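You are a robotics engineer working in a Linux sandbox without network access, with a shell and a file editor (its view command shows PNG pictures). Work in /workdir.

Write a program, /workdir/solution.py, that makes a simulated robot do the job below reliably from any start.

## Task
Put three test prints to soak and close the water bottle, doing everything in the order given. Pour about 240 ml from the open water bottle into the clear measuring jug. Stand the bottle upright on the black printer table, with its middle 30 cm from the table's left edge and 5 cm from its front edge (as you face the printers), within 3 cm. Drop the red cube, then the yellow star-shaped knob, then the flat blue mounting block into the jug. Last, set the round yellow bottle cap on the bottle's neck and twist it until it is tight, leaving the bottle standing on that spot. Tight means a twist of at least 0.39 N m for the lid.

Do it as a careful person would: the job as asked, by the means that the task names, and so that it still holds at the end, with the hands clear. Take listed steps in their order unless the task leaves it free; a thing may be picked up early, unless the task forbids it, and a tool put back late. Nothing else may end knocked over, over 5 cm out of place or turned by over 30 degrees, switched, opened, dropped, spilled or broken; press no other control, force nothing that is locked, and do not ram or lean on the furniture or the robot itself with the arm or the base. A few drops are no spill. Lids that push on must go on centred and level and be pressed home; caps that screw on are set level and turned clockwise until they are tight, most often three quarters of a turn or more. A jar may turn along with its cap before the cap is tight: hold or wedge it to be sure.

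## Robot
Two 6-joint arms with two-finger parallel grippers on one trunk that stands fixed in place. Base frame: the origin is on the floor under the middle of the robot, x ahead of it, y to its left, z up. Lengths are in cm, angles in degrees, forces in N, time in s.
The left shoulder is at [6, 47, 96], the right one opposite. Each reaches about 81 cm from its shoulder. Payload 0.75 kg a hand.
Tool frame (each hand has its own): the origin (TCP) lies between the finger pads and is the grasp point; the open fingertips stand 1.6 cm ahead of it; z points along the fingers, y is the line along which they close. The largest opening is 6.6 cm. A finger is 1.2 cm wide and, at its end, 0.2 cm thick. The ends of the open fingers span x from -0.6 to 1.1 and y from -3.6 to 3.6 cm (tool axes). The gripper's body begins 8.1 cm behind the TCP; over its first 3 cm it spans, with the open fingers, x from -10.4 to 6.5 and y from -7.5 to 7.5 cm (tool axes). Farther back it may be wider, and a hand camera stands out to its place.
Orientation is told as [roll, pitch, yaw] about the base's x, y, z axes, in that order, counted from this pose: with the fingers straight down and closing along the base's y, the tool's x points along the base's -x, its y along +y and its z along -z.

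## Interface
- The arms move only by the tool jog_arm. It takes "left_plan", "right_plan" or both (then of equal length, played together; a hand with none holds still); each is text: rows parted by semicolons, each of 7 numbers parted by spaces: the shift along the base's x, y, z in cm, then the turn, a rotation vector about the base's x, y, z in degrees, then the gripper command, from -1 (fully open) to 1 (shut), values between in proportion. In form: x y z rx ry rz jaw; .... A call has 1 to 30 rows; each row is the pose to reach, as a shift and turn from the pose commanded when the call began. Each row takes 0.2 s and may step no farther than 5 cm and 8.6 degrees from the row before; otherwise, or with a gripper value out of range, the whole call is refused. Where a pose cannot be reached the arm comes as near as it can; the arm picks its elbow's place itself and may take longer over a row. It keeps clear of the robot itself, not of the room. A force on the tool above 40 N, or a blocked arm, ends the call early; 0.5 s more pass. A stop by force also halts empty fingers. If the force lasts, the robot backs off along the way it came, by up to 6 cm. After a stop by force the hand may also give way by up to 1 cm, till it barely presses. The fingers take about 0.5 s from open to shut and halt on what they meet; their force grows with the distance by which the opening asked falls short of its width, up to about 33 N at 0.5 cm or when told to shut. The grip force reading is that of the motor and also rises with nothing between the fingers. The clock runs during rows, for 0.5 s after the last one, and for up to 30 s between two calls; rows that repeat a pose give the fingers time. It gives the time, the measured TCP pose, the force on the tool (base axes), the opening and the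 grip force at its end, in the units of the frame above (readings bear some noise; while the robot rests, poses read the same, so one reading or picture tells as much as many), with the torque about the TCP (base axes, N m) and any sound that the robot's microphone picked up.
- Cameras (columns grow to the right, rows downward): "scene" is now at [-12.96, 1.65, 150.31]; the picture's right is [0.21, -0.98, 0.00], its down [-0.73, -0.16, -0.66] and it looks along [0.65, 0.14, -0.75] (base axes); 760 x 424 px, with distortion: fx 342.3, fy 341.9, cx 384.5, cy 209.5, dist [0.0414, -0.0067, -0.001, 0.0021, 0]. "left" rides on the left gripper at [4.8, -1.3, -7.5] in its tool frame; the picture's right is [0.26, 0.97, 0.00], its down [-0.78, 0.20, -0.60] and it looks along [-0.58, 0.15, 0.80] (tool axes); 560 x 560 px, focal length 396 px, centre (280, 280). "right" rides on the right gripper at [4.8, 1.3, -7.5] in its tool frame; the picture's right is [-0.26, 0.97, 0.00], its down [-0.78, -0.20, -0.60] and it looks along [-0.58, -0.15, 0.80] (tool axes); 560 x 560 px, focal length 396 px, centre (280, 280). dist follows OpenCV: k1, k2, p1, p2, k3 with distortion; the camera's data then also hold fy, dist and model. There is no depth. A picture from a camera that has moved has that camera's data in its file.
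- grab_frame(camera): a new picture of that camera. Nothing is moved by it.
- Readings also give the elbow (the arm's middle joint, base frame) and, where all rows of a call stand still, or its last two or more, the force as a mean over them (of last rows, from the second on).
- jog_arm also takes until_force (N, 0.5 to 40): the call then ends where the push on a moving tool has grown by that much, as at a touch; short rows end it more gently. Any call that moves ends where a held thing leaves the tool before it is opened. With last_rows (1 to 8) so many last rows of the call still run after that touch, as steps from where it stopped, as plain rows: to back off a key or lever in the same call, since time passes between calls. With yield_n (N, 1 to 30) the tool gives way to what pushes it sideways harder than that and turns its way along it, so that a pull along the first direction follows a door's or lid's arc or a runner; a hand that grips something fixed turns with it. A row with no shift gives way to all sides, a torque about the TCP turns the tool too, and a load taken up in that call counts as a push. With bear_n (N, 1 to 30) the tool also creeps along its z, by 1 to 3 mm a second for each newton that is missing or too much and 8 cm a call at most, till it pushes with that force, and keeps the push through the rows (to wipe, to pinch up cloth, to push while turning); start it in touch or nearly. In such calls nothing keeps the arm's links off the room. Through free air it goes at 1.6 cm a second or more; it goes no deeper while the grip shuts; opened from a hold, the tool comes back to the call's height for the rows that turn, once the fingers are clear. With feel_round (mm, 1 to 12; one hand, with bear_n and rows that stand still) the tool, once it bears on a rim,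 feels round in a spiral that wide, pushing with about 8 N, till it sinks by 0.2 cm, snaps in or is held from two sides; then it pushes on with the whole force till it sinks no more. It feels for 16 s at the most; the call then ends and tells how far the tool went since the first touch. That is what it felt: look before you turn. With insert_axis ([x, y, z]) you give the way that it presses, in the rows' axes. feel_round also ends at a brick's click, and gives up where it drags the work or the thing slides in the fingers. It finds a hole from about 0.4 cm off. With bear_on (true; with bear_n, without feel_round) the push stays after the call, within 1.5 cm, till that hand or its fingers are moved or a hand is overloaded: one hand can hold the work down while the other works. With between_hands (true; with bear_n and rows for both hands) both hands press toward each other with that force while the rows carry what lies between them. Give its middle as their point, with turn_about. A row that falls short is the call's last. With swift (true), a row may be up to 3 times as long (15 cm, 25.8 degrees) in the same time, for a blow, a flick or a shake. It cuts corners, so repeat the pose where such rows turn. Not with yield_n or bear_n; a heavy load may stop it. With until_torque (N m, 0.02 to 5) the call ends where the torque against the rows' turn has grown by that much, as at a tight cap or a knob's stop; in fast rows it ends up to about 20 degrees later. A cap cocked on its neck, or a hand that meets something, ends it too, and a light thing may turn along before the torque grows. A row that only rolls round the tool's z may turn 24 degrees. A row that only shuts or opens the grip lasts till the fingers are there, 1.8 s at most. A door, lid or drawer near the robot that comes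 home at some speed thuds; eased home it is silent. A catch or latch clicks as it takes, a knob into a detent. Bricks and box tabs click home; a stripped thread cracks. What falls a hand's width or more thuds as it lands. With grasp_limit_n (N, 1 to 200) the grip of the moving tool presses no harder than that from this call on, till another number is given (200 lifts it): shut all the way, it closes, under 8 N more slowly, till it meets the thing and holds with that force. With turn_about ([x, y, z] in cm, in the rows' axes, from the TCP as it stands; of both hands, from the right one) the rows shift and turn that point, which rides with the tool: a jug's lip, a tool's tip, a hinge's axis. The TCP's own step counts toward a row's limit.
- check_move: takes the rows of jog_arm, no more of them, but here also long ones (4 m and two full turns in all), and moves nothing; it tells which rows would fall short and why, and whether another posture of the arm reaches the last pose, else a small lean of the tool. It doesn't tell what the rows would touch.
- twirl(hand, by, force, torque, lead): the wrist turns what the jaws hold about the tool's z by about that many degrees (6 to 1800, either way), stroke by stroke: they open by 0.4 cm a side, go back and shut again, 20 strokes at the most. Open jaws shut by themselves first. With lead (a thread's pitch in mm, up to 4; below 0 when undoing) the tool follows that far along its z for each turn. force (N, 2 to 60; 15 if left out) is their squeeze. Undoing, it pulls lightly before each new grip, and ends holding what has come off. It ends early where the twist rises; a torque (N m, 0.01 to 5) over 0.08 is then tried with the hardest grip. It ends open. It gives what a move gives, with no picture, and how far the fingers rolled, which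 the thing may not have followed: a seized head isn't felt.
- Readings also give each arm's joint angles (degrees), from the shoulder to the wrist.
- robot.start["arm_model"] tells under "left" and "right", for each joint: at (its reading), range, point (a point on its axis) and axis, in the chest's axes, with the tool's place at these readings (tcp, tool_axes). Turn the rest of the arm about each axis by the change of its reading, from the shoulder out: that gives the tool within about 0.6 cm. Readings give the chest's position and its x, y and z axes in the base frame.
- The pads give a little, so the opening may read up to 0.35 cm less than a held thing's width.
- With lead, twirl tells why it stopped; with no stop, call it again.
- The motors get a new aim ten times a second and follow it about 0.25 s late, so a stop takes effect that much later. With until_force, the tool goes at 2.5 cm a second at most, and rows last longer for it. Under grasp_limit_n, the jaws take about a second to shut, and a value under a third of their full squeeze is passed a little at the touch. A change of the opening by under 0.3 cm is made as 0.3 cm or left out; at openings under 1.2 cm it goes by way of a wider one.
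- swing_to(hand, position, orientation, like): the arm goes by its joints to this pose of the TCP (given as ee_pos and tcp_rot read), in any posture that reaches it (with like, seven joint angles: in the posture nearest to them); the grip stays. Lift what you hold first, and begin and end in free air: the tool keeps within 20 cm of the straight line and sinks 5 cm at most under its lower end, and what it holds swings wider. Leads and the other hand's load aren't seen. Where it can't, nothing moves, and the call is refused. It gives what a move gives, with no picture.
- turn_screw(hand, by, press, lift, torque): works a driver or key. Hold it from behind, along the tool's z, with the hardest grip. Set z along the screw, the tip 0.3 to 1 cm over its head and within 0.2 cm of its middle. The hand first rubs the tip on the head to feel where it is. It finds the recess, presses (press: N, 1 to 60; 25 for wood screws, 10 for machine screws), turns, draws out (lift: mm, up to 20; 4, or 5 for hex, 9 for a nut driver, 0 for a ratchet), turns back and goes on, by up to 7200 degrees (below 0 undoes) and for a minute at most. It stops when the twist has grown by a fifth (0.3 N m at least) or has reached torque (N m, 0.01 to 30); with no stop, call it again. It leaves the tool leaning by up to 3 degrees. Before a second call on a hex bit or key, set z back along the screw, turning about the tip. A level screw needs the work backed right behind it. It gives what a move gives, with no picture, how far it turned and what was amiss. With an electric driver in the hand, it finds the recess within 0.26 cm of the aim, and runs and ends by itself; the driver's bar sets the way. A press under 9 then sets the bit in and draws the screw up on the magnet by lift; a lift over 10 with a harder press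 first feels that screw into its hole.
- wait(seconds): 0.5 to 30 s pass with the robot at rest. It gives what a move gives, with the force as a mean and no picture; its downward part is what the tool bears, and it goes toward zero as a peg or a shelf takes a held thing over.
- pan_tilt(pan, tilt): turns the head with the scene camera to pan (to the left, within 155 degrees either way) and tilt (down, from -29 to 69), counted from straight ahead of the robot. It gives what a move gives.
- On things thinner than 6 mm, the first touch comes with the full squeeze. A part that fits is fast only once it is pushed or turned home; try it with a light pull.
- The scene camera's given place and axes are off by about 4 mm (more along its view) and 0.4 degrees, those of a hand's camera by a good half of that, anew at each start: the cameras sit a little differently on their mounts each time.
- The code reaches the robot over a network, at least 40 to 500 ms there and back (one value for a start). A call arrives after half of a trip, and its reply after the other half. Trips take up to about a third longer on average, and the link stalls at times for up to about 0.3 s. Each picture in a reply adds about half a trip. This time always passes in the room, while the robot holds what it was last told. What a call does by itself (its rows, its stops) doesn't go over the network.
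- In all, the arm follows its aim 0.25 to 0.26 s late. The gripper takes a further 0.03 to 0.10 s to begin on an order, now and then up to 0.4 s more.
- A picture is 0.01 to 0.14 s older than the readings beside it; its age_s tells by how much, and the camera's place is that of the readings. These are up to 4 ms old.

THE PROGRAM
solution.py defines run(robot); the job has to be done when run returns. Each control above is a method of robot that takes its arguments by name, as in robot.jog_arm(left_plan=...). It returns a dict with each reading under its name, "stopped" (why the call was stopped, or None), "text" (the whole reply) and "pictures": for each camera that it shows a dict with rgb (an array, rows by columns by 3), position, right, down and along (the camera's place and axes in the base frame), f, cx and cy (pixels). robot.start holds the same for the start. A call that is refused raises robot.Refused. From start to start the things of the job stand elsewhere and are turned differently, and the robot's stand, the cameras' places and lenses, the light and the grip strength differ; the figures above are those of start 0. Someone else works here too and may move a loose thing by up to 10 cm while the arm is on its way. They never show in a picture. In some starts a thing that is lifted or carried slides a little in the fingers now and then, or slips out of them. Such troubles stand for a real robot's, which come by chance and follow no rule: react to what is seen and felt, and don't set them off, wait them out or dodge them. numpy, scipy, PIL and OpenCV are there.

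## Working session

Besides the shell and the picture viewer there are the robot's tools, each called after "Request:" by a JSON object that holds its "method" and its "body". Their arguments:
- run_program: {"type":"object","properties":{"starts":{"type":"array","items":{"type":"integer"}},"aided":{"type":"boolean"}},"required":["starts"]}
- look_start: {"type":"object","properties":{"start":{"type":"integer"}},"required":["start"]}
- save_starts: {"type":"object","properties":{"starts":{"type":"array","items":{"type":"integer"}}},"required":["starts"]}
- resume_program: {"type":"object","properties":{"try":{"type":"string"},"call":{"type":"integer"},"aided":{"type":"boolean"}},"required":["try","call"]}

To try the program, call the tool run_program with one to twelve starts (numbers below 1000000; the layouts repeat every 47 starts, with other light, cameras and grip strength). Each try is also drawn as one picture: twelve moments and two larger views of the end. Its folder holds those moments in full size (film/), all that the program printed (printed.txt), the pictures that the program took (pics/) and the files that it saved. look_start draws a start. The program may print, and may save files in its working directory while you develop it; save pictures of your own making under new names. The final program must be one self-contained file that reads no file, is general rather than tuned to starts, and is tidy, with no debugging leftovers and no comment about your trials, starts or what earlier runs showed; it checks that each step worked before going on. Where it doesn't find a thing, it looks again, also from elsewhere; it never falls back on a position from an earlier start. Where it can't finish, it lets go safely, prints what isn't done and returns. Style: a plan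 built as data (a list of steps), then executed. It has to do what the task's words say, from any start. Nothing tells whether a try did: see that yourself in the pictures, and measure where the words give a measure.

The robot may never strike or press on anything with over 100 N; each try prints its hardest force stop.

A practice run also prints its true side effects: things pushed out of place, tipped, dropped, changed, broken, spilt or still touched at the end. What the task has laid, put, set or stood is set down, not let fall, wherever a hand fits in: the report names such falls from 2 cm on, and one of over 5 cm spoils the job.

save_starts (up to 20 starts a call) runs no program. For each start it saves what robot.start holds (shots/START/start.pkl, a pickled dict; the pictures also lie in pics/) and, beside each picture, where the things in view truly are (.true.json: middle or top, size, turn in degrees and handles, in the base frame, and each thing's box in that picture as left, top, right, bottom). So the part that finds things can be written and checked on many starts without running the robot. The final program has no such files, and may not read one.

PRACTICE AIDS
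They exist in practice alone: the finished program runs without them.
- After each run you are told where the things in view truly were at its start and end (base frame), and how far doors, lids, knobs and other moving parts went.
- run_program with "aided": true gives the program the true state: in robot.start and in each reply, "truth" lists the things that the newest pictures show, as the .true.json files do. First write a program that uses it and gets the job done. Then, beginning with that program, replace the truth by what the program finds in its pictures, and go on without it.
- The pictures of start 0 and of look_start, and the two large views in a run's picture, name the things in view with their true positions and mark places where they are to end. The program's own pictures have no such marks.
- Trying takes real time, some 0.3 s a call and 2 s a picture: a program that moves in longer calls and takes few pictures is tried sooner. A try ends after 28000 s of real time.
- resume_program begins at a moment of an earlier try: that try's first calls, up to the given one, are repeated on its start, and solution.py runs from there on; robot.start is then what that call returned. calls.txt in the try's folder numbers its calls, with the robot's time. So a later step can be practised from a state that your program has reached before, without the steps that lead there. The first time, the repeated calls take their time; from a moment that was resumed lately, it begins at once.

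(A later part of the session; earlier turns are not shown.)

```bash
cd /workdir; cat src/i_pick.py src/j_cap.py src/k_run.py
```

```text
# ---------------------------------------------------------------- small things

# A part to pinch a thing by: its size (length and width, or diameter alone), the height of the pinch, the height of
# the surface that the fingertips stay above, how far off its middle and how aslant it may be taken, and its cost.
Part = namedtuple("Part", "size height floor slack lean cost")
PARTS = {"cube": [Part((3, 3), 2.0, 0.2, 0.7, 20, 0), Part((3, 3), 2.6, 1.0, 0.7, 12, 2)],
         "knob": [Part((1.9,), 2.2, 1.2, 0, 12, 0), Part((4.8,), 0.85, 0, 0, 4, 1)],
         "mount": [Part((5, 4.05), 0.85, 0, 1.3, 4, 0)],
         "cap": [Part((3.2,), 0.85, 0, 0, 0, 0)]}
TIP_GAP = 0.25

# How the hand comes to a part: the direction in which the fingers close, counted from the part's own heading, their
# dip and sideways lean, their play around it, and how far off its middle they are, across and along that direction.
Pinch = namedtuple("Pinch", "closing dip lean play across along")
Pick = namedtuple("Pick", "cost arm part pinch joints")


def pinch_opening(part, pinch):
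    width = part.size[0] if len(part.size) == 1 else np.abs(level(pinch.closing)[..., :2]) @ part.size
    return width + np.abs(pinch.lean) / 30 + pinch.play + 2 * np.abs(pinch.along)


def pinch_poses(part, pinch, foot, heading):
    """Poses in which the hand looks at a thing, is over it, is around it, and shuts on it."""
    closing, dip, lean, _, across, along = (np.asarray(value, float) for value in pinch)
    axes, ahead = tool_axes(heading + closing - 90, dip), level(heading + closing - 90)
    beyond = (part.height - part.floor - TIP_GAP - 0.6 * np.abs(np.cos(np.radians(dip)))) / np.sin(np.radians(dip))
    back = np.array([2.5, 0, 0, 0]) + 1.6 - np.minimum(beyond, 1.6)[..., None]
    steps = np.array([3.0, 1.5, 0, 0])[:, None] * UP - back[..., None] * axes[..., None, :, 2]
    leaning = turn(ahead * lean[..., None])
    height = part.height + np.abs(np.sin(np.radians(lean))) * pinch_opening(part, pinch) / 2
    middle = foot + height[..., None] * UP + across[..., None] * ahead + along[..., None] * level(heading + closing)
    return middle[..., None, :] + steps @ leaning.mT, np.repeat((leaning @ axes)[..., None, :, :], 4, -3)


class Picking(Pouring):
    """Picking up the small things, setting them aside and dropping them into the jug."""

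    def best_pinch(self, arm, name, part, pinches):
        """The best of these pinches (rows) for a part of a thing."""
        pinch, foot = Pinch(*np.transpose(pinches)), self.place_of(name)
        places, turns = pinch_poses(part, pinch, *self.room.things[name])
        opening, askew = pinch_opening(part, pinch), np.abs(wrap(pinch.closing, 90)) * (len(part.size) > 1)
        lifted = foot + Held.MIDDLE * UP + places[:, :2] - places[:, 2:]
        room = np.min([body.distance(lifted) for body in self.obstacles(arm, name, "table")], 0) - Held.RADII[name]
        cost = (part.cost + askew / 8 + np.abs(pinch.lean) / 3 + np.abs(pinch.dip - 90) / 20 + 5 * (1.8 - pinch.play)
                + 4 * np.abs(pinch.across) + 3 * np.abs(pinch.along) + 10 * np.maximum(opening - MAX_OPENING, 0)
                + 5 * np.maximum(0.3 - room, 0).sum(1))
        openings = np.minimum(opening, MAX_OPENING)[:, None] - np.outer(pinch.play / 2 + 2 * np.abs(pinch.along), [0, 0, 0, 1])
        way = self.best_way(arm, places, turns, cost, [name, "table"], openings, least=-1.0, plenty=1.5)
        return Pick(way.cost, arm, part, Pinch(*pinches[way.number]), way.joints)

    def plan_pick(self, name, arms):
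        """The best way to pinch a thing: a rough search, then ever finer ones around its result."""
        self.place_of(name)
        picks, chance = [], np.random.default_rng(0)
        for arm, part in product(arms, PARTS[name]):
            leans = np.unique([-part.lean, 0, part.lean]) / 2
            rough = np.transpose(grid(np.arange(0, 360, 15), np.arange(20, 161, 10), leans, 1.4, 0, 0))
            limits = (-90, 15, -part.lean, 1.0, -part.slack, -part.slack), (450, 165, part.lean, 1.8, part.slack, part.slack)
            with suppress(Trouble):
                pick = self.best_pinch(arm, name, part, rough)
                for spread in (1, 1, 0.5, 0.25):
                    changes = scatter(chance, 600, spread * np.array([12, 9, 8, 0.4, 0.6, 0.5]))
                    pick = self.best_pinch(arm, name, part, np.vstack([pick.pinch, np.clip(pick.pinch + changes, *limits)]))
                picks.append(pick)
        if not picks:
            raise Trouble(f"no hand fits around the {name}")
        return min(picks, key=lambda pick: pick.cost)

    def pinch(self, name, pick):
        """Shuts the fingers on a thing. Returns the places and the axes of the way back."""
        arm, (expected, heading) = pick.arm, self.room.things[name]
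        arm.grip(pinch_opening(pick.part, pick.pinch))
        self.go(arm, pick.joints[0])
        arm.rest()
        seen = OUTLINES[name].fit([self.look(arm.name)], expected)
        log("pick", name, arm.name, np.array([pick.cost, wrap(heading + pick.pinch.closing - 90), *pick.pinch[1:]]), seen.foot - expected, round(seen.heading - heading), round(seen.quality, 2))
        if seen.quality < RECOGNISED[name] or norm(seen.foot - expected) > 0.8:
            raise Trouble(f"the {name} is not where it was")
        places, turns = pinch_poses(pick.part, pick.pinch, seen.foot, heading)
        arm.reach(places[1], turns[1], 0.8, within=0.2)
        arm.reach(places[2], turns[2], 0.4, within=0.15)
        log("   at", arm.pose[0] - places[2], arm.force)
        arm.grip(0, HARDEST)
        self.check_grip(arm, name)
        arm.held = Held(name, arm, seen.foot)
        del self.room.things[name]
        return places[1::-1], turns[0]

    def lift(self, arm, places, axes):
        for place in places:
            arm.reach(place, axes, 0.7)
        log("   opening", arm.opening)
        self.check_grip(arm, arm.held.name)

    def pick_up(self, name, arms):
        """Returns the arm that holds the thing."""
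        if not self.holder(name):
            pick = self.plan_pick(name, arms)
            self.lift(pick.arm, *self.pinch(name, pick))
        return self.holder(name)

    def check_grip(self, arm, name):
        if arm.opening < 0.8:
            raise Trouble(f"the {name} is not in the fingers")

    def holder(self, name):
        return next((arm for arm in self.arms.values() if arm.held and arm.held.name == name), None)

    def set_down(self, arm):
        """Sets a held thing down on the nearest free part of the table, if it can be, well away from the bottle's spot."""
        held, spot = arm.held, self.room.spot(*BOTTLE_SPOT)
        front, left, turned = grid(np.arange(2.5, 21, 1.5), np.arange(9, 54, 2), np.arange(-90, 91, 30))
        feet, axes = self.room.spot(front, left), about(2, turned) @ held.axes
        places = (feet - axes @ held.foot)[:, None] + np.array([5, 0])[:, None] * UP
        cost = norm(feet - spot) / 3 + np.abs(turned) / 60 + 20 * (left < BOTTLE_SPOT[1] + 15)
        if held.name in PRINTS:
            cost += 20 * (norm(feet - spot) < 10)
        way = self.best_way(arm, places, np.repeat(axes[:, None], 2, 1), cost, ["table"], arm.opening + 1.8,
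                            plenty=1.2, bends=(arm.bent,))
        foot, place, axes = feet[way.number], places[way.number, 1], axes[way.number]
        self.go(arm, way.joints[0])
        arm.reach(place + UP, axes, 0.8, within=0.2)
        arm.reach(place - 0.3 * UP, axes, 0.3)
        arm.rest()
        log("down", front[way.number], left[way.number], arm.pose[0] - place, arm.force)
        self.check_grip(arm, held.name)
        arm.grip(arm.opening + 1.8)
        arm.held, self.room.things[held.name] = None, (foot, turned[way.number])
        arm.reach(place + 3 * UP - 2.5 * axes[:, 2], axes, 0.8)
        seen = OUTLINES[held.name].fit([self.look(arm.name)], foot)
        log("   lies", seen.foot - foot, seen.quality)
        if seen.quality < RECOGNISED[held.name]:
            raise Trouble(f"the {held.name} does not lie where it was put")
        self.room.things[held.name] = seen[:2]

    def stand_bottle(self):
        """Stands the bottle on its spot, unless it is there. What lies in the way is set aside first."""
        spot = self.room.spot(*BOTTLE_SPOT)
        if not self.holder("bottle") and norm(self.place_of("bottle") - spot) < 2.4:
            return self.check_places("bottle")
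        for name in PARTS:
            if self.holder(name) or (name in self.room.things and norm(self.place_of(name) - spot) < 6.3):
                if self.holder("bottle"):
                    self.put_bottle(self.right.held.origin)
                arm = self.pick_up(name, self.arms.values())
                self.set_down(arm)
                self.park(arm)
        self.take_bottle()
        self.put_bottle(spot)

    def drop_in_jug(self, name):
        if name in self.placed:
            return
        arm = self.pick_up(name, self.arms.values())
        heading, dip, height, aside = grid(np.arange(0, 360, 15), np.arange(10, 171, 10), np.arange(10, 19.1, 1.5), [-1.5, 0, 1.5])
        axes = tool_axes(heading, dip)
        low = self.place_of("jug") + height[:, None] * UP + aside[:, None] * level(heading) - axes @ arm.load[0, :3]
        rise = np.maximum(JUG_HEIGHT + 4.5 - height, 1)[:, None, None] * np.array([1, 0.5, 0])[:, None]
        places = low[:, None] + rise * unit(UP - axes[:, None, :, 2]) / unit(UP - axes[:, None, :, 2])[..., 2:]
        way = self.best_way(arm, places, np.repeat(axes[:, None], 3, 1), height + np.abs(aside), opening=arm.opening + 1,
                            least=0.6, plenty=1.2, bends=(arm.bent,))
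        log("drop", heading[way.number], dip[way.number], height[way.number], aside[way.number], way.room)
        places, axes = places[way.number], axes[way.number]
        self.go(arm, way.joints[0])
        self.check_places("jug")
        arm.reach(places[2], axes, 1.0)
        self.check_grip(arm, name)
        arm.grip(arm.opening + 1)
        arm.held = None
        arm.rest()
        arm.reach(places[0], axes, 1.0)
        views = [self.look(arm.name)]
        self.park(arm)
        if not floats(name, views + [self.look("scene")], self.place_of("jug")):
            raise Trouble(f"the {name} is not seen in the jug")
        self.placed.append(name)
# ---------------------------------------------------------------- the cap

RING = Outline([Prism("pale yellow", circle(1.6), 19.6, 19.9)])
RIM, CAP_SEAT = 21.25, 20.55
CAP_IN_FINGERS = np.array([0, 0, 1.65])
WRIST_TRAVEL = 160

# The cap's way onto the neck: its tilt, how far short of the neck's axis and how far above the rim it is, cm a row.
BESIDE_NECK = 28, 4.6, 2.0
HOOK_READY = 28, 0.9, 0.3
HOOKING = [((28, -0.3, 0.5), 0.2), ((0, -0.4, -0.5), 0.2), ((0, 0, -0.75), 0.2)]


class Capping(Picking):
    """Closing the bottle: the left hand steadies it, the right one works the cap."""

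    def __init__(self, robot):
        super().__init__(robot)
        self.twisted = 0.0

    def upright_pinch(self):
        """The best way to take the cap from straight above, which screwing it on calls for."""
        return self.best_pinch(self.right, "cap", PARTS["cap"][0], np.transpose(grid(np.arange(0, 360, 10), 90, 0, 1.8, 0, 0)))

    def cap_is_clear(self):
        """Whether the cap can be taken from above while the bottle is on its spot."""
        try:
            return norm(self.place_of("cap") - self.room.spot(*BOTTLE_SPOT)) > 13 and self.upright_pinch().cost < 10
        except Trouble:
            return False

    def clear_cap(self):
        for _ in range(3):
            if self.cap_is_clear():
                break
            self.set_down(self.pick_up("cap", [self.right]))
            self.park(self.right)

    def cap_pose(self, tilt, short, above):
        """A pose of the right hand with the cap at the neck, tilted in the arm's plane, the wrist wound back."""
        arm, foot = self.right, self.place_of("bottle")
        outward = heading_of(foot - arm.chain.shoulder)
        axes = turn(-tilt * level(outward + 90)) @ tool_axes(outward + WRIST_TRAVEL, 90)
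        cap = arm.held.foot if arm.held else CAP_IN_FINGERS
        return foot + (RIM + above) * UP - short * level(outward) - axes @ cap, axes

    def measure_cap(self, carried):
        """Finds the cap between the fingers. On the way it can only have sunk."""
        arm, held = self.right, self.right.held
        self.check_grip(arm, "cap")
        view = arm.look_at_fingers()
        view.place, view.axes = TOOL_DOWN @ view.place, TOOL_DOWN @ view.axes
        foot = TOOL_DOWN @ held.foot
        seen = OUTLINES["cap"].fit([view], foot, (0.2, 0.07, 0.03)).foot
        if carried:
            sight = seen - view.place
            seen = np.append(foot[:2], view.place[2] + sight[2] * (foot - view.place)[0] / sight[0])
        log("cap in hand", held.foot, TOOL_DOWN @ seen, view)
        held.foot = TOOL_DOWN @ seen * [1, 0, 1]

    def find_bottle_by(self, camera, outline, height):
        """Corrects the bottle's place by a look at its top. Returns whether that is seen."""
        view = self.look(camera) if camera == "scene" else self.right.look()
        seen = outline.fit([view], self.place_of("bottle") + height * UP)
        log("top", seen.foot - height * UP - self.place_of("bottle"), seen.quality, view)
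        if seen.quality > 0.25:
            self.room.things["bottle"] = seen.foot - height * UP, 0.0
        return seen.quality > 0.25

    def seat_cap(self):
        """Hooks the tilted cap over the neck, which centres it, then levels it and lets it go."""
        arm = self.right
        way_back = self.pinch("cap", self.upright_pinch())
        self.measure_cap(carried=False)
        self.lift(arm, *way_back)
        self.go(arm, arm.chain.inverse(*self.cap_pose(*BESIDE_NECK), 1))
        arm.rest()
        self.measure_cap(carried=True)
        if not self.find_bottle_by("right", RING, 0):
            raise Trouble("the bottle's neck is not seen")
        arm.reach(*self.cap_pose(*np.add(HOOK_READY, (0, 0.7, 0.7))), 0.5)
        arm.reach(*self.cap_pose(*HOOK_READY), 0.3, within=0.1)
        for pose, speed in HOOKING:
            arm.reach(*self.cap_pose(*pose), speed, 1.5)
            log("   hook", arm.pose[0] - self.cap_pose(*pose)[0], "T")
        self.check_grip(arm, "cap")
        arm.grip(5.5)
        arm.held, self.twisted = None, 0.0
        self.placed.append("cap")

    def grip_seated_cap(self):
        arm = self.right
        arm.grip(5.5)
        above, axes = self.cap_pose(0, 0, 1.6)
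        if norm(arm.pose[0] - above) < 4:
            arm.reach(above, arm.pose[1], 0.8)
        self.go(arm, arm.chain.inverse(above, axes, 1))
        arm.rest()
        if not self.find_bottle_by("right", OUTLINES["cap"], CAP_SEAT):
            self.placed.remove("cap")
            raise Trouble("the cap is not on the neck")
        arm.reach(*self.cap_pose(0, 0, CAP_SEAT - RIM), 0.5, within=0.12)
        arm.grip(0, HARDEST)
        self.check_grip(arm, "cap")
        arm.reach(arm.pose[0] - 0.4 * UP, arm.pose[1], 0.2)
        log("   gripped", arm.pose[0] - self.cap_pose(0, 0, CAP_SEAT - RIM)[0], arm.opening, "T")

    def twist_cap(self, most, spin, **options):
        """Turns the cap clockwise, as far as the wrist goes. Returns whether a stop that was asked for ended it."""
        arm, before = self.right, self.right.joints[5]
        stopped = arm.roll(min(most, WRIST_TRAVEL + 8 - before), spin, **options)
        self.twisted += arm.joints[5] - before
        log("   twisted", self.twisted, stopped, arm.torque[2], arm.opening, "T")
        return stopped

    def tighten_cap(self):
        """Turns on in small steps. Returns whether the twist at the wrist came to be safely above what is asked."""
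        twists = []
        while len(twists) < 12 and max(twists, default=0) < TIGHT + 0.22:
            self.twist_cap(4, 2)
            twists.append(self.right.torque[2])
        return max(twists) > TIGHT + 0.12

    def screw_cap(self):
        """Runs the cap down its thread and tightens it. A cap that jams early or never bites is taken off."""
        arm = self.right
        for _ in range(4):
            self.grip_seated_cap()
            if self.twist_cap(360, 5.5, until_torque=0.5 * TIGHT) or arm.torque[2] > 0.5 * TIGHT:
                if self.twisted < 150:
                    break
                if self.tighten_cap():
                    return
            elif self.twisted > 600:
                break
        else:
            raise Trouble("the cap is not tight yet")
        arm.roll(-WRIST_TRAVEL - 8 - arm.joints[5], 6)
        arm.held = Held("cap", arm, arm.pose[0] + arm.pose[1] @ CAP_IN_FINGERS)
        self.placed.remove("cap")
        arm.reach(arm.pose[0] + 4 * UP, arm.pose[1], 0.4)
        raise Trouble("the cap does not catch its thread")

    def close_bottle(self):
        arm, steady = self.right, self.left
        if "cap" not in self.placed:
            self.clear_cap()
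        self.stand_bottle()
        self.reach_around_bottle(steady, -45, (1, -1))
        if "cap" not in self.placed:
            self.seat_cap()
        self.grip_bottle(steady, HARDEST)
        self.screw_cap()
        arm.grip(MAX_OPENING)
        self.back_out(arm)
        self.park(arm)
        self.leave_bottle(steady)

    def leave_bottle_on_spot(self):
        if not self.right.held:
            self.find_bottle_by("scene", OUTLINES["bottle"], 0)
        log("off spot", self.right.held or self.place_of("bottle") - self.room.spot(*BOTTLE_SPOT))
        self.stand_bottle()
# ---------------------------------------------------------------- the plan

class Job(Capping):
    """Carries out steps, and recovers from what goes wrong in them."""

    TRIES = 5

    def recover(self):
        """Frees the hands that hold nothing, and finds all things anew."""
        for arm in (self.right, self.left):
            if arm.held:
                arm.grip(0)
            arm.rest()
            if arm.opening < 0.8:
                arm.held = None
            if self.holder("bottle") is arm:
                self.raise_bottle()
                continue
            if not arm.held:
                arm.grip(arm.opening + 1.5)
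            self.back_out(arm, 7)
            if not arm.held:
                self.park(arm)
        self.find_things(self.tour([arm for arm in self.arms.values() if not arm.held]))

    def carry_out(self, step, arguments):
        """Returns whether the step was done."""
        for attempt in range(self.TRIES):
            try:
                if attempt and self.room:
                    self.recover()
                step(self, *arguments)
                return True
            except (Trouble, self.robot.Refused) as trouble:
                print("trouble:", trouble)
        return False

    def let_go(self):
        """Puts down what the hands hold and takes them away."""
        for arm in (self.right, self.left):
            with suppress(Trouble, self.robot.Refused):
                if self.holder("bottle") is arm:
                    self.stand_bottle()
                elif arm.held:
                    self.set_down(arm)
                arm.grip(MAX_OPENING)
                self.back_out(arm, 7)
                self.park(arm)


PLAN = [
    ("find the table and the things", Job.survey, ()),
    ("make room around the bottle's spot", Job.clear_cap, ()),
    ("pour the water into the jug", Job.pour, (WATER,)),
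    ("stand the bottle on its spot", Job.stand_bottle, ()),
    ("drop the red cube into the jug", Job.drop_in_jug, ("cube",)),
    ("drop the yellow knob into the jug", Job.drop_in_jug, ("knob",)),
    ("drop the blue mounting block into the jug", Job.drop_in_jug, ("mount",)),
    ("screw the cap on tight", Job.close_bottle, ()),
    ("leave the bottle on its spot", Job.leave_bottle_on_spot, ()),
]


def run(robot):
    job = Job(robot)
    for number, (words, step, arguments) in enumerate(PLAN):
        if not job.carry_out(step, arguments):
            job.let_go()
            print("not done:", "; ".join(words for words, _, _ in PLAN[number:]))
            return
        log("done", words, job)
    print("all steps are done")
```

```bash
cd /workdir; ls runs | tail -20; ls runs/041_start34; cat show.sh; cat e21.py; cut -c1-260 runs/041_start34/o.txt | sed -n 1,200p | grep -v "slid\|check\|tilt" | head -120
```

```text
036_start6
037_start6
038_start17
038_start41
039_start17
039_start33
039_start37
039_start41
040_start47
040_start56
040_start57
040_start58
040_start67
040_start71
040_start81
040_start92
041_start12
041_start20
041_start3
041_start34
V.pkl
calls.txt
film
film.png
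log.pkl
o.txt
pics
printed.txt
solution.py
state150.pkl
state172.pkl
state383.pkl
state502.pkl
state57.pkl
state647.pkl
state708.pkl
state712.pkl
state86.pkl
# brief log of a run
for d in "$@"; do echo "=== $d"; grep -v 'check \|slid\|floats\|search\|support\|errors\|cap in hand\| at \|opening\|tilt \|hook\|twisted\|gripped\|STOP.*torque grew\|== done\|corner\| lies' runs/$d/o.txt | grep -v "${X:-found}" | cut -c1-140; done
from dev import *
import sys
L=pickle.load(open(f'runs/{sys.argv[1]}/log.pkl','rb'))
h=sys.argv[2]
for i,(n,k,r) in enumerate(L):
    if len(sys.argv)>3 and i<int(sys.argv[3]):continue
    if h+'_ee_pos' in r and (n=='wait' or h in str(k)):print(i,n,{a:(b if 'plan' not in a else b.count(';')+1) for a,b in k.items() if a not in('position','orientation','hand')},r['time_s'],r[h+'_ee_pos'],r[h+'_joint angles'],r[h+'_width'],r[h+'_contact_force'],r.get('stopped') or '')
57 support [106 96 552 796 375 621 614 557 621 804 304 505 633 441 757 776 552]
57 errors [-0.75 -0.34 -0.28 2.48 -0.58 1.85] [0.39 0.04 -0.41 -1.25 -0.21 -0.14]
57 corner [29.9 19.8 76.02] 0.00
57 found bottle ([43.61 -0.6 76.02] 0.00 0.39)
57 found jug ([35.73 10.06 76.02] 210.27 0.51)
57 found cube ([32.19 3.01 76.02] 36.39 0.79)
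57 found knob ([45.7 -10.81 76.02] 26.66 0.65)
57 found mount ([44.14 -18.25 76.02] 90.00 0.79)
57 found cap ([32.97 -4.27 76.02] 0.00 0.79)
== done find the table and the things state 57 t 95.40
61 pick cap right [1.41 48.85 75.56 0. 1.8 0. 0. ] [0.04 0.04 0. ] 0 0.96
72 at [0.07 0. -0.07] [9.6 14.1 -5.8]
75 opening 3.06
82 down 19.00 45 [0.21 0.1 0.12] [-6.5 -3.1 5.5]
85 lies [0.39 0. 0. ] 0.96
== done make room around the bottle's spot state 86 t 154.40
94 bottle 40 8 2.08 [-0.46 -0.29 0. ] 0.48
110 pour 10 20.10 1.58
121 search jug [-0.02 0.12 0. ] 0.20
149 poured 241.02 241.02
== done pour the water into the jug state 150 t 261.30
156 search knob [-4.77 21.61 0. ] 0.16
156 search mount [0.6 26.47 0. ] 0.00
156 search cap [-11.37 43.48 0. ] 0.20
163 stood 20 1.50 [0.22 -1.32 0.01] 1.14 [-3.4 -9.2 14.1]
== done stand the bottle on its spot state 172 t 288.60
176 pick cube right [21.96 94.48 61.02 -11.44 1.8 -0.03 -0.03] [0.03 0. 0. ] 1 0.99
180 at [0. 0.06 -0.07] [-8.3 -11.4 5.3]
STOP 183 jog_arm stopped in row 8 (right hand): the held thing left the tool; the commanded pose is now the measured one
trouble: the right arm stopped: stopped in row 8 (right hand): the held thing left the tool; the commanded pose is now the measured one
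trouble: the right arm stopped: it fell short
289 found bottle ([35.05 -11.7 76.02] 0.00 0.50)
289 found jug ([35.82 10.13 76.02] 42.44 0.74)
289 found cube ([37.79 -0.93 76.02] 31.77 0.79)
289 found knob ([45.71 -10.79 76.02] 26.68 0.76)
289 found mount ([44.12 -18.23 76.02] 90.00 0.78)
289 found cap ([49.19 -25.2 76.02] 0.00 0.82)
MOVED 292 jog_arm printed cube (37.70 -0.70 77.50) (42.30 -2.10 77.50) 90
MOVED 293 wait printed cube (42.30 -2.10 77.50) (44.30 -2.80 77.50) 90
294 pick cube right [17.68 -70.12 103.03 -9.44 1.8 0. 0. ] [0. 0. 0.] -39 0.00
trouble: the cube is not where it was
354 found bottle ([34.98 -11.69 76.02] 0.00 0.46)
354 found jug ([35.72 10.07 76.02] 206.44 0.52)
354 found cube ([44.51 -2.87 76.02] 28.54 0.73)
354 found knob ([45.69 -10.79 76.02] 26.88 0.75)
354 found mount ([44.12 -18.23 76.02] 90.00 0.77)
354 found cap ([49.18 -25.16 76.02] 0.00 0.82)
358 pick cube right [5.96 26.21 86.33 7.77 1.8 -0. 0. ] [-0.14 -0.12 0. ] 0 0.94
369 at [-0.02 -0.08 -0.12] [21.6 22.1 -5.1]
372 opening 2.93
372 drop 60 70 11.50 0.00 1.07
383 floats cube [0.21 0.2 ] 0.25
== done drop the red cube into the jug state 383 t 675.80
387 pick knob right [4.3 -17.06 93.39 -0.92 1.8 0. 0. ] [0. -0. 0.] 0 0.97
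393 at [0.07 0.1 -0.06] [-0.1 1. 4.9]
INJECT slip knob 2.55
trouble: injected slip
431 found bottle ([35.02 -11.74 76.02] 0.00 0.56)
431 found jug ([35.72 10.05 76.02] 208.50 0.56)
431 found mount ([44.11 -18.25 76.02] 88.65 0.62)
431 found cap ([49.1 -25.12 76.02] 0.00 0.57)
431 drop 60 70 11.50 0.00 1.48
STOP 436 jog_arm stopped in row 5 (right hand): the force on the tool passed its limit at 40 N (the readings are from after the stop); th
trouble: the right arm stopped: stopped in row 5 (right hand): the force on the tool passed its limit at 40 N (the readings are from after the stop); the commanded pose is now the measured one
463 found bottle ([35.02 -11.76 76.02] 0.00 0.54)
463 found jug ([35.72 10.06 76.02] 214.30 0.56)
463 found mount ([44.1 -18.25 76.02] 87.14 0.72)
463 found cap ([49.26 -25.06 76.02] 0.00 0.82)
463 drop 60 70 11.50 0.00 1.48
STOP 464 jog_arm stopped in row 4 (right hand): the force on the tool passed its limit at 40 N (the readings are from after the stop); th
trouble: the right arm stopped: stopped in row 4 (right hand): the force on the tool passed its limit at 40 N (the readings are from after the stop); the commanded pose is now the measured one
491 found bottle ([35.05 -11.76 76.02] 0.00 0.61)
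491 found jug ([35.72 10.05 76.02] 213.79 0.54)
491 found mount ([44.15 -18.28 76.02] 87.56 0.63)
491 found cap ([49.23 -24.99 76.02] 0.00 0.68)
491 drop 60 70 11.50 0.00 1.48
495 search jug [0.16 0.12 0. ] 0.46
502 floats knob [0.03 0.17] 0.26
== done drop the yellow knob into the jug state 502 t 881.50
506 pick mount right [11.57 94.99 83.12 2.51 1.75 1.3 -0.04] [-0.06 0.07 0. ] 2 1.00
512 at [0.08 -0.03 -0.1 ] [-16.8 -10.7 3.8]
515 opening 3.97
515 drop 90 60 13.00 0.00 1.41
INJECT slip mount 10.44
trouble: injected slip
trouble: the right arm stopped: it fell short
625 found bottle ([35.05 -11.7 76.02] 0.00 0.48)
625 found jug ([35.72 10.05 76.02] 213.92 0.52)
625 found mount ([45.88 -17.02 76.02] 85.53 0.72)
625 found cap ([49.17 -25.19 76.02] 0.00 0.82)
629 pick mount right [9.88 -4.47 94.13 0. 1.6 -0.24 0. ] [0. 0.06 0. ] 0 0.97
633 at [-0.1 0.04 0.07] [1.8 2.3 5.3]
636 opening 4.88
636 drop 45 60 14.50 0.00 1.40
640 search jug [-0.01 0.07 0. ] 0.43
647 floats mount [0.11 0. ] 0.23
== done drop the blue mounting block into the jug state 647 t 1132.90
654 bottle -45 14 2.08 [-0.3 0.22 0. ] 0.58
665 pick cap right [0.75 10. 90. 0. 1.8 0. 0. ] [0.07 0. 0. ] 0 0.97
669 at [-0.06 -0.09 -0.13] [3.9 2.2 7.1]
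671 cap in hand [-0.08 0. 1.71] [-0.16 -0.1 1.71]
673 opening 2.98
677 cap in hand [-0.16 -0. 1.71] [-0.16 0. 1.65]
678 top [0. 0.1 0. ] 0.62
682 hook [0.02 -0.08 -0. ] ([-0.1 -0.2 11.6] 28 1 86.00 -94.00)
683 hook [-0.03 0.3 0.03] ([0.5 0.2 10.6] 3 3 84.00 -97.00)
684 hook [-0.17 0.39 0.22] ([0.3 0.1 10.7] 2 2 83.00 -98.00)
MOVED 685 jog_arm water bottle (34.50 -11.20 86.70) (34.20 -9.80 86.70) 1
691 top [-0.84 0.77 0. ] 0.89
697 gripped [0.1 0.21 0.01] 3.01 ([0.3 -0.4 10.7] 3 3 84.00 -97.00)
STOP 699 jog_arm stopped in row 19 (right hand): the torque grew by the amount asked; the commanded pose is now the measured one
699 twisted 257.02 True -0.60 2.99 ([0.1 -0.2 10.4] 1 1 -175.00 -96.00)
700 twisted 257.56 False 0.33 2.98 ([0.1 -0.2 10.4] 1 1 -175.00 -96.00)
701 twisted 260.25 False 0.69 2.98 ([0.2 -0.3 10.4] 1 1 -177.00 -97.00)
== done screw the cap on tight state 708 t 1239.40
709 top [-0.66 0.68 0. ] 0.44
709 off spot [-1.4 0.01 0. ]
== done leave the bottle on its spot state 712 t 1239.40
all steps are done
```

```bash
cd /workdir; python3 e21.py 041_start34 right 176 | head -16 | cut -c1-260; echo; python3 e21.py 041_start34 right 430 | head -45 | cut -c1-230; grep -n -i "scrap\|force" runs/041_start34/printed.txt; cat e35.py; cat e23.py
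```

```text
177 jog_arm {'right_plan': 6} 304.2 [32.1, 2.46, 80.95] [59.2, 36.1, 0.0, 92.2, 21.7, 23.3, -54.0] 6.58 [-7.5, -14.6, 6.2] 
178 wait {'seconds': 0.5} 305.2 [32.11, 2.5, 80.96] [59.2, 36.2, 0.0, 92.2, 21.7, 23.2, -54.0] 6.58 [-6.6, -13.2, 4.4] 
179 jog_arm {'right_plan': 6} 307.0 [32.48, 2.56, 79.44] [58.8, 38.4, 0.0, 91.4, 23.2, 22.2, -56.6] 6.58 [-8.7, -11.5, 6.6] 
180 wait {'seconds': 0.5} 308.0 [32.52, 2.58, 79.45] [58.8, 38.4, 0.0, 91.4, 23.3, 22.2, -56.7] 6.58 [-8.3, -11.4, 5.3] 
181 jog_arm {'right_plan': 4, 'grasp_limit_n': 200} 309.6 [32.6, 2.7, 79.5] [58.7, 38.5, 0.0, 91.2, 24.0, 22.2, -57.4] 2.94 [-7.0, -8.6, 5.9] 
182 jog_arm {'right_plan': 5} 311.2 [32.12, 2.2, 80.26] [59.2, 36.8, 0.0, 92.2, 20.6, 23.4, -53.7] 2.94 [7.4, 12.8, -9.3] 
183 jog_arm {'right_plan': 9} 313.7 [31.51, 1.4, 84.19] [59.1, 30.7, 0.0, 94.9, 19.8, 26.2, -52.7] 0.0 [-0.7, 1.7, 0.2] stopped in row 8 (right hand): the held thing left the tool; the commanded pose is now the measured one
184 jog_arm {'right_plan': 4} 315.1 [31.49, 1.4, 84.19] [59.0, 30.7, 0.0, 94.9, 20.0, 26.2, -53.0] 0.0 [1.4, 2.6, 2.3] 
185 wait {'seconds': 0.5} 316.1 [31.49, 1.39, 84.18] [59.0, 30.7, 0.0, 94.9, 20.0, 26.2, -53.0] 0.0 [0.2, 2.3, 1.0] 
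186 jog_arm {'right_plan': 4} 317.7 [31.56, 1.3, 84.13] [59.0, 30.7, 0.0, 94.9, 19.4, 26.2, -52.7] 1.5 [1.0, -1.1, -0.2] 
187 jog_arm {'right_plan': 11} 320.4 [31.56, 1.32, 90.26] [59.0, 25.2, 0.0, 90.4, 14.1, 36.9, -46.5] 1.5 [-1.3, -1.3, -9.5] 
188 jog_arm {'right_plan': 23} 325.8 [19.73, -35.41, 112.95] [41.1, -39.1, 0.0, 110.6, -0.8, 97.5, 9.9] 1.5 [6.5, 8.3, 9.9] 
189 wait {'seconds': 0.5} 326.8 [19.7, -35.45, 112.92] [41.0, -39.2, 0.0, 110.7, -0.8, 97.6, 9.9] 1.5 [5.8, 7.7, 7.3] 
195 wait {'seconds': 0.5} 340.7 [19.6, -35.6, 112.79] [40.9, -39.4, 0.0, 111.0, -0.8, 97.7, 9.9] 1.5 [3.1, 4.2, 2.0] 
198 wait {'seconds': 0.5} 344.9 [19.58, -35.62, 112.79] [40.9, -39.4, 0.0, 111.0, -0.8, 97.7, 9.9] 1.5 [4.2, 3.9, 2.5] 
201 wait {'seconds': 0.5} 349.6 [19.56, -35.64, 112.79] [40.9, -39.5, 0.0, 111.1, -0.8, 97.8, 9.9] 1.5 [3.6, 2.5, 2.0] 

432 jog_arm {'right_plan': 22} 763.2 [35.09, 8.53, 97.26] [62.4, 49.4, 0.0, 30.8, -0.2, 81.0, 3.0] 1.63 [7.3, 11.2, 7.3] 
436 jog_arm {'right_plan': 11} 765.0 [35.08, 9.07, 96.47] [62.7, 48.9, 0.0, 33.4, -0.2, 77.5, 3.0] 1.63 [-12.8, -24.9, -8.6] stopped in row 5 (right hand): the force on the tool passed its limit at 40 N (the readings are from afte
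437 jog_arm {'right_plan': 4} 766.3 [35.06, 9.1, 96.59] [62.7, 48.9, 0.0, 33.2, -0.2, 77.6, 3.0] 1.63 [-11.9, -24.2, -8.3] 
438 wait {'seconds': 0.5} 767.4 [35.06, 9.11, 96.62] [62.7, 48.9, 0.0, 33.1, -0.2, 77.6, 3.0] 1.63 [-11.2, -20.6, -7.0] 
439 jog_arm {'right_plan': 11} 770.2 [33.98, 7.52, 102.27] [62.9, 47.3, 0.0, 25.0, -0.2, 88.4, 3.2] 1.63 [-0.6, -1.4, -9.4] 
440 wait {'seconds': 0.5} 771.2 [33.88, 7.48, 102.72] [62.9, 47.2, 0.0, 24.3, -0.1, 88.9, 2.9] 1.63 [7.2, 12.7, -0.2] 
446 wait {'seconds': 0.5} 784.7 [33.88, 7.48, 102.95] [62.9, 46.8, 0.0, 24.8, -0.1, 88.5, 2.9] 1.63 [5.9, 10.7, 0.0] 
449 wait {'seconds': 0.5} 789.4 [33.88, 7.48, 103.09] [62.9, 46.6, 0.0, 24.7, -0.1, 88.5, 2.9] 1.63 [5.4, 10.4, 1.2] 
452 wait {'seconds': 0.5} 796.1 [33.87, 7.47, 103.26] [62.9, 46.5, 0.0, 24.7, -0.1, 88.5, 2.9] 1.63 [6.0, 10.2, 1.0] 
455 wait {'seconds': 0.5} 799.3 [33.88, 7.47, 103.35] [62.9, 46.4, 0.0, 24.7, -0.1, 88.5, 2.9] 1.63 [4.6, 8.4, 1.2] 
458 wait {'seconds': 0.5} 805.4 [33.87, 7.45, 103.45] [62.9, 46.3, 0.0, 24.7, -0.1, 88.5, 2.9] 1.63 [5.4, 7.0, 0.5] 
461 wait {'seconds': 0.5} 810.0 [33.87, 7.43, 103.54] [62.9, 46.2, 0.0, 24.7, -0.1, 88.5, 2.9] 1.63 [3.2, 6.1, 0.7] 
464 jog_arm {'right_plan': 4} 815.9 [34.61, 7.93, 97.9] [62.5, 45.7, 0.0, 36.5, 0.1, 78.6, 2.4] 1.63 [-10.1, -21.1, -9.2] stopped in row 4 (right hand): the force on the tool passed its limit at 40 N (the readings are from after t
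465 jog_arm {'right_plan': 4} 817.2 [34.57, 7.93, 98.01] [62.5, 45.7, 0.0, 36.4, 0.0, 78.7, 2.4] 1.63 [-9.3, -19.5, -8.3] 
466 wait {'seconds': 0.5} 818.3 [34.56, 7.94, 98.04] [62.5, 45.7, 0.0, 36.3, 0.0, 78.7, 2.4] 1.63 [-8.2, -17.5, -6.9] 
467 jog_arm {'right_plan': 11} 821.0 [33.55, 6.43, 104.5] [62.7, 45.9, 0.0, 23.0, 0.2, 92.4, 2.6] 1.63 [-1.7, -6.0, -9.6] 
468 wait {'seconds': 0.5} 822.1 [33.53, 6.42, 104.63] [62.7, 45.9, 0.0, 22.8, 0.2, 92.4, 2.6] 1.63 [-1.6, -5.3, -9.5] 
474 wait {'seconds': 0.5} 835.6 [33.45, 6.4, 104.66] [62.8, 45.4, 0.0, 23.7, 0.1, 92.0, 2.6] 1.63 [10.8, 20.1, 4.7] 
477 wait {'seconds': 0.5} 840.3 [33.43, 6.4, 104.76] [62.8, 45.2, 0.0, 23.7, 0.0, 92.0, 2.6] 1.63 [7.7, 16.5, 3.7] 
480 wait {'seconds': 0.5} 847.0 [33.42, 6.37, 104.93] [62.8, 45.1, 0.0, 23.8, 0.0, 91.9, 2.6] 1.63 [6.6, 12.1, 1.3] 
483 wait {'seconds': 0.5} 849.9 [33.4, 6.39, 105.01] [62.8, 45.0, 0.0, 23.8, 0.0, 91.9, 2.6] 1.63 [6.9, 12.2, 1.8] 
486 wait {'seconds': 0.5} 857.8 [33.39, 6.37, 105.18] [62.8, 44.8, 0.0, 23.8, 0.0, 91.9, 2.6] 1.63 [4.0, 9.4, 0.5] 
489 wait {'seconds': 0.5} 862.3 [33.38, 6.36, 105.26] [62.8, 44.7, 0.0, 23.8, 0.0, 91.9, 2.6] 1.63 [4.5, 9.3, 1.0] 
492 jog_arm {'right_plan': 5} 868.8 [34.55, 7.69, 96.13] [62.4, 44.3, 0.0, 42.5, 0.2, 74.1, 2.6] 1.63 [8.0, 16.2, 6.2] 
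496 jog_arm {'right_plan': 10} 871.9 [35.64, 9.44, 90.37] [62.2, 49.1, 0.0, 44.9, 0.4, 64.8, 2.9] 1.63 [1.4, 2.9, 5.9] 
497 jog_arm {'right_plan': 4} 874.3 [35.7, 9.39, 90.39] [62.2, 49.1, 0.0, 44.9, 0.1, 64.8, 2.9] 2.64 [-0.6, -2.7, -1.0] 
498 wait {'seconds': 0.5} 875.3 [35.69, 9.4, 90.39] [62.2, 49.1, 0.0, 44.9, 0.1, 64.8, 2.9] 2.64 [-1.4, -2.3, -0.5] 
499 jog_arm {'right_plan': 9} 877.7 [34.92, 8.18, 95.06] [62.1, 47.9, 0.0, 37.5, 0.7, 76.7, 2.6] 2.64 [-1.6, -2.2, -10.4] 
501 jog_arm {'right_plan': 16} 881.5 [19.82, -35.77, 114.29] [40.4, -38.9, 0.0, 107.8, -1.2, 99.6, 10.5] 2.64 [6.1, 7.4, 8.8] 
503 jog_arm {'right_plan': 4} 884.9 [19.75, -35.87, 114.24] [40.3, -39.1, 0.0, 108.1, -1.2, 99.6, 10.8] 6.54 [0.8, 2.6, 3.9] 
504 jog_arm {'right_plan': 18} 889.0 [43.23, -19.25, 82.9] [32.2, 32.5, 0.0, 88.8, 11.9, 60.7, -66.8] 6.54 [-12.6, -7.1, 3.1] 
505 wait {'seconds': 0.5} 890.1 [43.27, -19.23, 82.9] [32.2, 32.5, 0.0, 88.8, 11.9, 60.6, -66.9] 6.54 [-11.7, -7.6, 3.4] 
507 jog_arm {'right_plan': 8} 892.4 [44.05, -17.24, 79.69] [34.7, 37.5, 0.0, 86.3, 9.7, 55.6, -64.7] 6.54 [-10.1, -7.3, 3.9] 
508 wait {'seconds': 0.5} 893.5 [44.06, -17.2, 79.62] [34.7, 37.6, 0.0, 86.3, 9.7, 55.6, -64.7] 6.54 [-10.3, -7.6, 4.7] 
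509 jog_arm {'right_plan': 6} 895.2 [43.87, -17.04, 77.99] [34.8, 39.4, 0.0, 86.7, 10.9, 53.5, -65.3] 6.54 [-0.8, -1.0, 6.7] 
510 wait {'seconds': 0.5} 896.3 [43.88, -17.04, 77.99] [34.8, 39.4, 0.0, 86.7, 10.9, 53.5, -65.3] 6.53 [-1.5, -1.0, 7.2] 
511 jog_arm {'right_plan': 3} 897.4 [43.87, -17.04, 77.97] [34.9, 39.4, 0.0, 86.6, 10.4, 53.5, -65.2] 6.53 [-5.0, -2.9, 6.1] 
512 jog_arm {'right_plan': 3} 898.6 [44.18, -17.16, 77.96] [34.7, 39.8, 0.0, 85.9, 9.9, 54.0, -64.7] 6.54 [-16.8, -10.7, 3.8] 
513 jog_arm {'right_plan': 4, 'grasp_limit_n': 200} 900.1 [44.27, -17.19, 77.95] [34.7, 39.8, 0.0, 85.8, 9.8, 54.0, -64.5] 3.97 [-12.4, -8.0, 2.2] 
514 jog_arm {'right_plan': 5} 901.7 [44.06, -17.08, 78.86] [34.6, 38.9, 0.0, 85.5, 10.4, 55.7, -64.4] 3.97 [-1.8, -0.5, -9.0] 
515 jog_arm {'right_plan': 9} 904.0 [44.68, -17.5, 83.43] [34.1, 34.5, 0.0, 83.6, 9.0, 61.6, -63.9] 3.97 [-1.5, -0.9, -10.4] 
516 jog_arm {'right_plan': 3} 905.3 [45.5, -16.03, 87.35] [35.7, 30.6, 0.0, 82.3, 6.9, 61.1, -69.6] 3.97 [1.0, -0.3, -8.6] 
517 jog_arm {'right_plan': 4} 906.9 [45.57, -15.96, 87.54] [35.7, 30.5, 0.0, 82.2, 7.0, 61.1, -70.2] 6.26 [4.0, 2.0, -7.4] 
518 jog_arm {'right_plan': 4} 908.6 [45.66, -15.95, 87.65] [35.7, 30.4, 0.0, 82.1, 6.7, 61.0, -70.2] 0.0 [6.7, 4.2, -5.9] 
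519 jog_arm {'right_plan': 4} 910.0 [45.7, -15.9, 87.69] [35.7, 30.4, 0.0, 82.1, 6.7, 61.0, -70.2] 0.0 [7.0, 3.9, -5.8] 
from dev import *
import sys
run,state,hand,a,b=sys.argv[1],sys.argv[2],sys.argv[3],int(sys.argv[4]),int(sys.argv[5])
L=pickle.load(open(f'runs/{run}/log.pkl','rb'))
J=restore(f'{run}/state{state}.pkl');arm=J.arms[hand]
for i in range(a,b+1):
    n,k,r=L[i]
    if n!='jog_arm':
        print(i,n);continue
    if hand+'_plan' not in k:continue
    j=i-1
    while hand+'_ee_pos' not in L[j][2]:j-=1
    arm.note(L[j][2]);q=arm.read.copy();t0,a0=arm.nominal.forward(q)
    rows=np.array([[float(x) for x in row.split()] for row in k[hand+'_plan'].split(';')])
    print('call',i,q)
    for row in rows:
        q=arm.nominal.refine(t0+row[:3],turn(row[3:6])@a0,q)
        c,rad=arm_balls(arm,q+arm.errors[:6],arm.opening)
        out=[]
        for name in J.room.things:
            for bi,body in enumerate(J.room.bodies([name])):
                d=body.distance(c)-rad
                if d.min()<3:out.append(f'{name}{bi}:{d.min():.1f}#{d.argmin()}')
        print('  ',arm.chain.forward(q+arm.errors[:6])[0],q,*out)
    arm.note(r);print('  end',arm.pose[0],arm.read,arm.force)
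from dev import *
import sys
L=pickle.load(open(f'runs/{sys.argv[1]}/log.pkl','rb'))
for i,(n,k,r) in enumerate(L):
    for t in r.get('truth',[]) or []:
        if t['name']==sys.argv[2]:print(i,n,t['centre'],t['yaw'],t['tilt'])Traceback (most recent call last):
  File "/workdir/e21.py", line 7, in <module>
    if h+'_ee_pos' in r and (n=='wait' or h in str(k)):print(i,n,{a:(b if 'plan' not in a else b.count(';')+1) for a,b in k.items() if a not in('position','orientation','hand')},r['time_s'],r[h+'_ee_pos'],r[h+'_joint angles'],r[h+'_width'],r[h+'_contact_force'],r.get('stopped') or '')
                                                       ~~~~~^^^^^^^^^^^^^^^^^^^^^^^^^^^^^^^^^^^^^^^^^^^^^^^^^^^^^^^^^^^^^^^^^^^^^^^^^^^^^^^^^^^^^^^^^^^^^^^^^^^^^^^^^^^^^^^^^^^^^^^^^^^^^^^^^^^^^^^^^^^^^^^^^^^^^^^^^^^^^^^^^^^^^^^^^^^^^^^^^^^^^^^^^^^^^^^^^^^^^^^^^^^^^^^^^^^^^^^^^^^^^^^^^
BrokenPipeError: [Errno 32] Broken pipe
```

View /workdir/runs/041_start34/film.png

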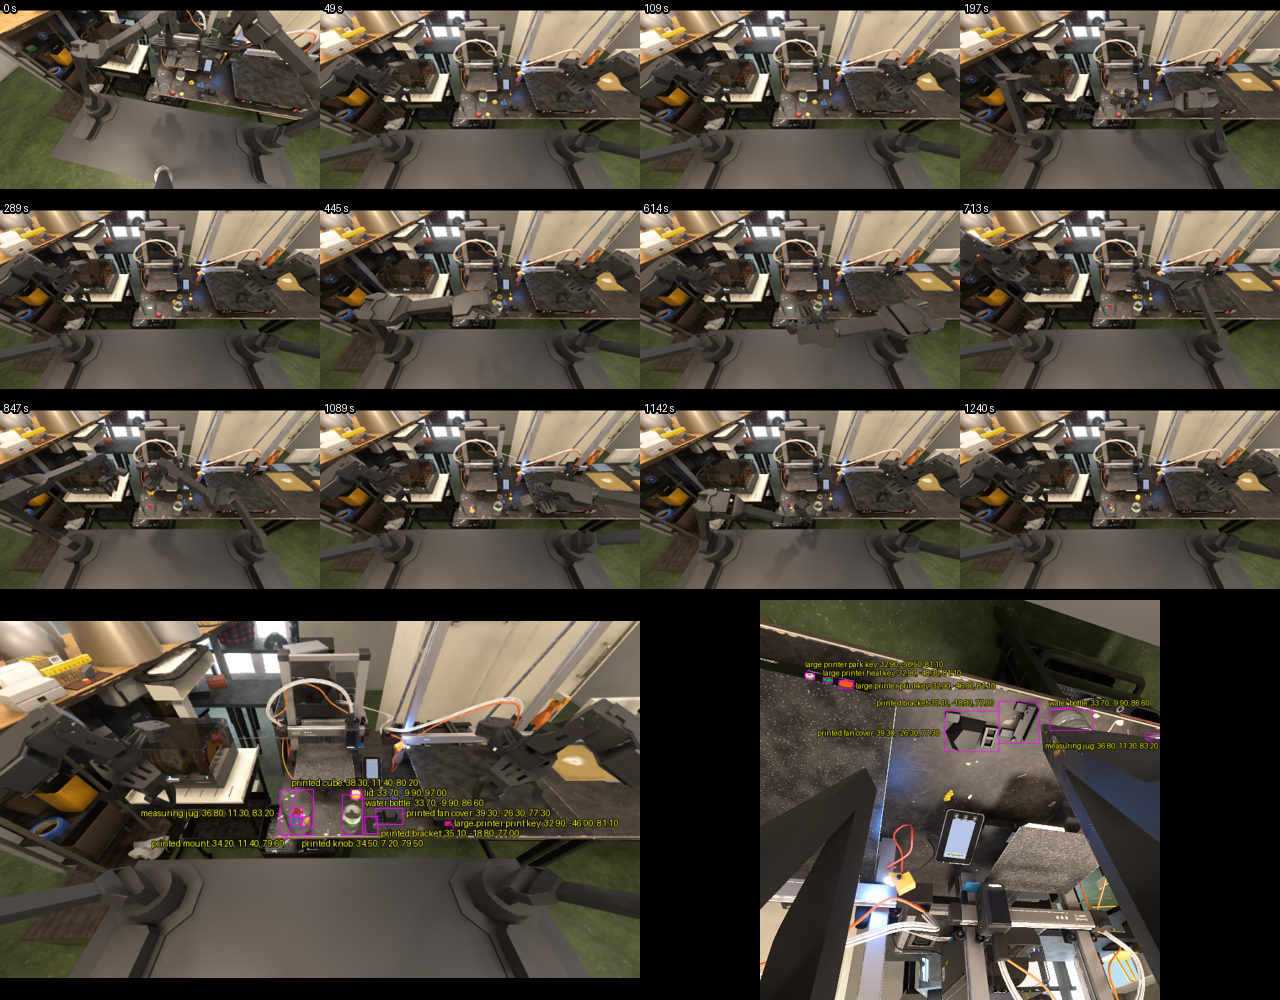

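```bash
cd /workdir; python3 e23.py 041_start34 'printed cube' | awk '$1>170 && $1<295' | uniq -f2 | head -30; echo; python3 e23.py 041_start34 'measuring jug' | uniq -f2 | head; echo; grep -l "passed its limit" runs/*/o.txt; grep -c "left the tool" runs/*/o.txt | grep -v ":0"; python3 e35.py 041_start34 172 right 182 183 | cut -c1-200; cat runs/041_start34/printed.txt | head
```

```text
171 grab_frame [32.1, 3.2, 77.5] -143.0 0
181 jog_arm [32.5, 3.6, 77.8] -175.0 9
182 jog_arm [32.0, 3.1, 78.6] -175.0 10
183 jog_arm [37.7, -0.7, 77.5] -57.0 90
292 jog_arm [42.3, -2.1, 77.5] -61.0 90
293 wait [44.3, -2.8, 77.5] -61.0 90

0 start [36.8, 11.3, 83.2] 43.0 0

runs/019_start2/o.txt
runs/040_start56/o.txt
runs/041_start34/o.txt
runs/041_start12/o.txt:4
runs/041_start34/o.txt:2
call 182 [ 58.74  38.52  91.15  23.94  22.14 -57.33]
   [32.37  3.19 81.41] [ 58.78  36.42  91.32  23.18  22.86 -56.61] jug0:0.4#0 jug1:1.6#11 cube0:0.5#12 bottle0:1.4#32
   [31.86  2.92 81.34] [ 59.12  35.92  92.15  22.59  23.15 -55.91] jug0:0.9#0 jug1:1.6#11 cube0:0.4#12 bottle0:1.3#32
   [31.72  2.83 81.83] [ 59.25  35.14  92.43  21.74  23.59 -54.91] jug0:0.9#0 jug1:1.6#11 cube0:0.9#12 bottle0:1.3#32
   [31.63  2.78 82.16] [ 59.35  34.63  92.61  21.18  23.89 -54.24] jug0:1.0#0 jug1:1.6#11 cube0:1.2#12 bottle0:1.3#32
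   [31.59  2.75 82.32] [ 59.39  34.37  92.69  20.9   24.04 -53.9 ] jug0:1.0#0 jug1:1.6#11 cube0:1.4#12 bottle0:1.3#32
  end [31.82  2.48 80.33] [ 59.15  36.82  92.17  20.63  23.45 -53.61] [ 7.4 12.8 -9.3]
call 183 [ 59.15  36.82  92.17  20.63  23.45 -53.61]
   [31.78  2.42 80.53] [ 59.15  36.47  92.36  20.59  23.56 -53.56] jug0:1.4#0 jug1:1.4#34 cube0:-0.2#12 bottle0:1.0#32
   [31.72  2.31 80.94] [ 59.13  35.79  92.75  20.5   23.77 -53.46] jug0:1.5#0 jug1:1.9#34 cube0:0.1#12 bottle0:1.0#32
   [31.63  2.15 81.55] [ 59.11  34.76  93.31  20.36  24.11 -53.3 ] jug0:1.7#0 jug1:2.1#17 cube0:0.7#12 bottle0:0.8#32
   [31.54  1.98 82.16] [ 59.09  33.75  93.85  20.2   24.47 -53.13] jug0:1.8#0 jug1:2.2#17 cube0:1.4#12 bottle0:0.7#32
   [31.44  1.82 82.77] [ 59.07  32.74  94.35  20.04  24.84 -52.94] jug0:2.0#0 jug1:2.3#11 cube0:2.0#12 bottle0:0.6#32
   [31.35  1.65 83.38] [ 59.05  31.74  94.84  19.87  25.23 -52.76] jug0:2.1#0 jug1:2.4#11 cube0:2.6#12 bottle0:0.5#32
   [31.47  1.38 83.99] [ 58.78  30.74  95.29  19.69  25.65 -52.56] jug0:2.3#0 jug1:2.7#11 bottle0:0.2#32
   [31.41  1.27 84.4 ] [ 58.76  30.09  95.58  19.57  25.93 -52.42] jug0:2.4#0 jug1:2.8#11 bottle0:0.2#32
   [31.38  1.21 84.6 ] [ 58.76  29.76  95.72  19.51  26.08 -52.35] jug0:2.4#0 jug1:2.8#11 bottle0:0.2#32
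  end [31.22  1.66 84.27] [ 59.04  30.66  94.84  20.03  26.19 -52.9 ] [-0.7  1.7  0.2]
```

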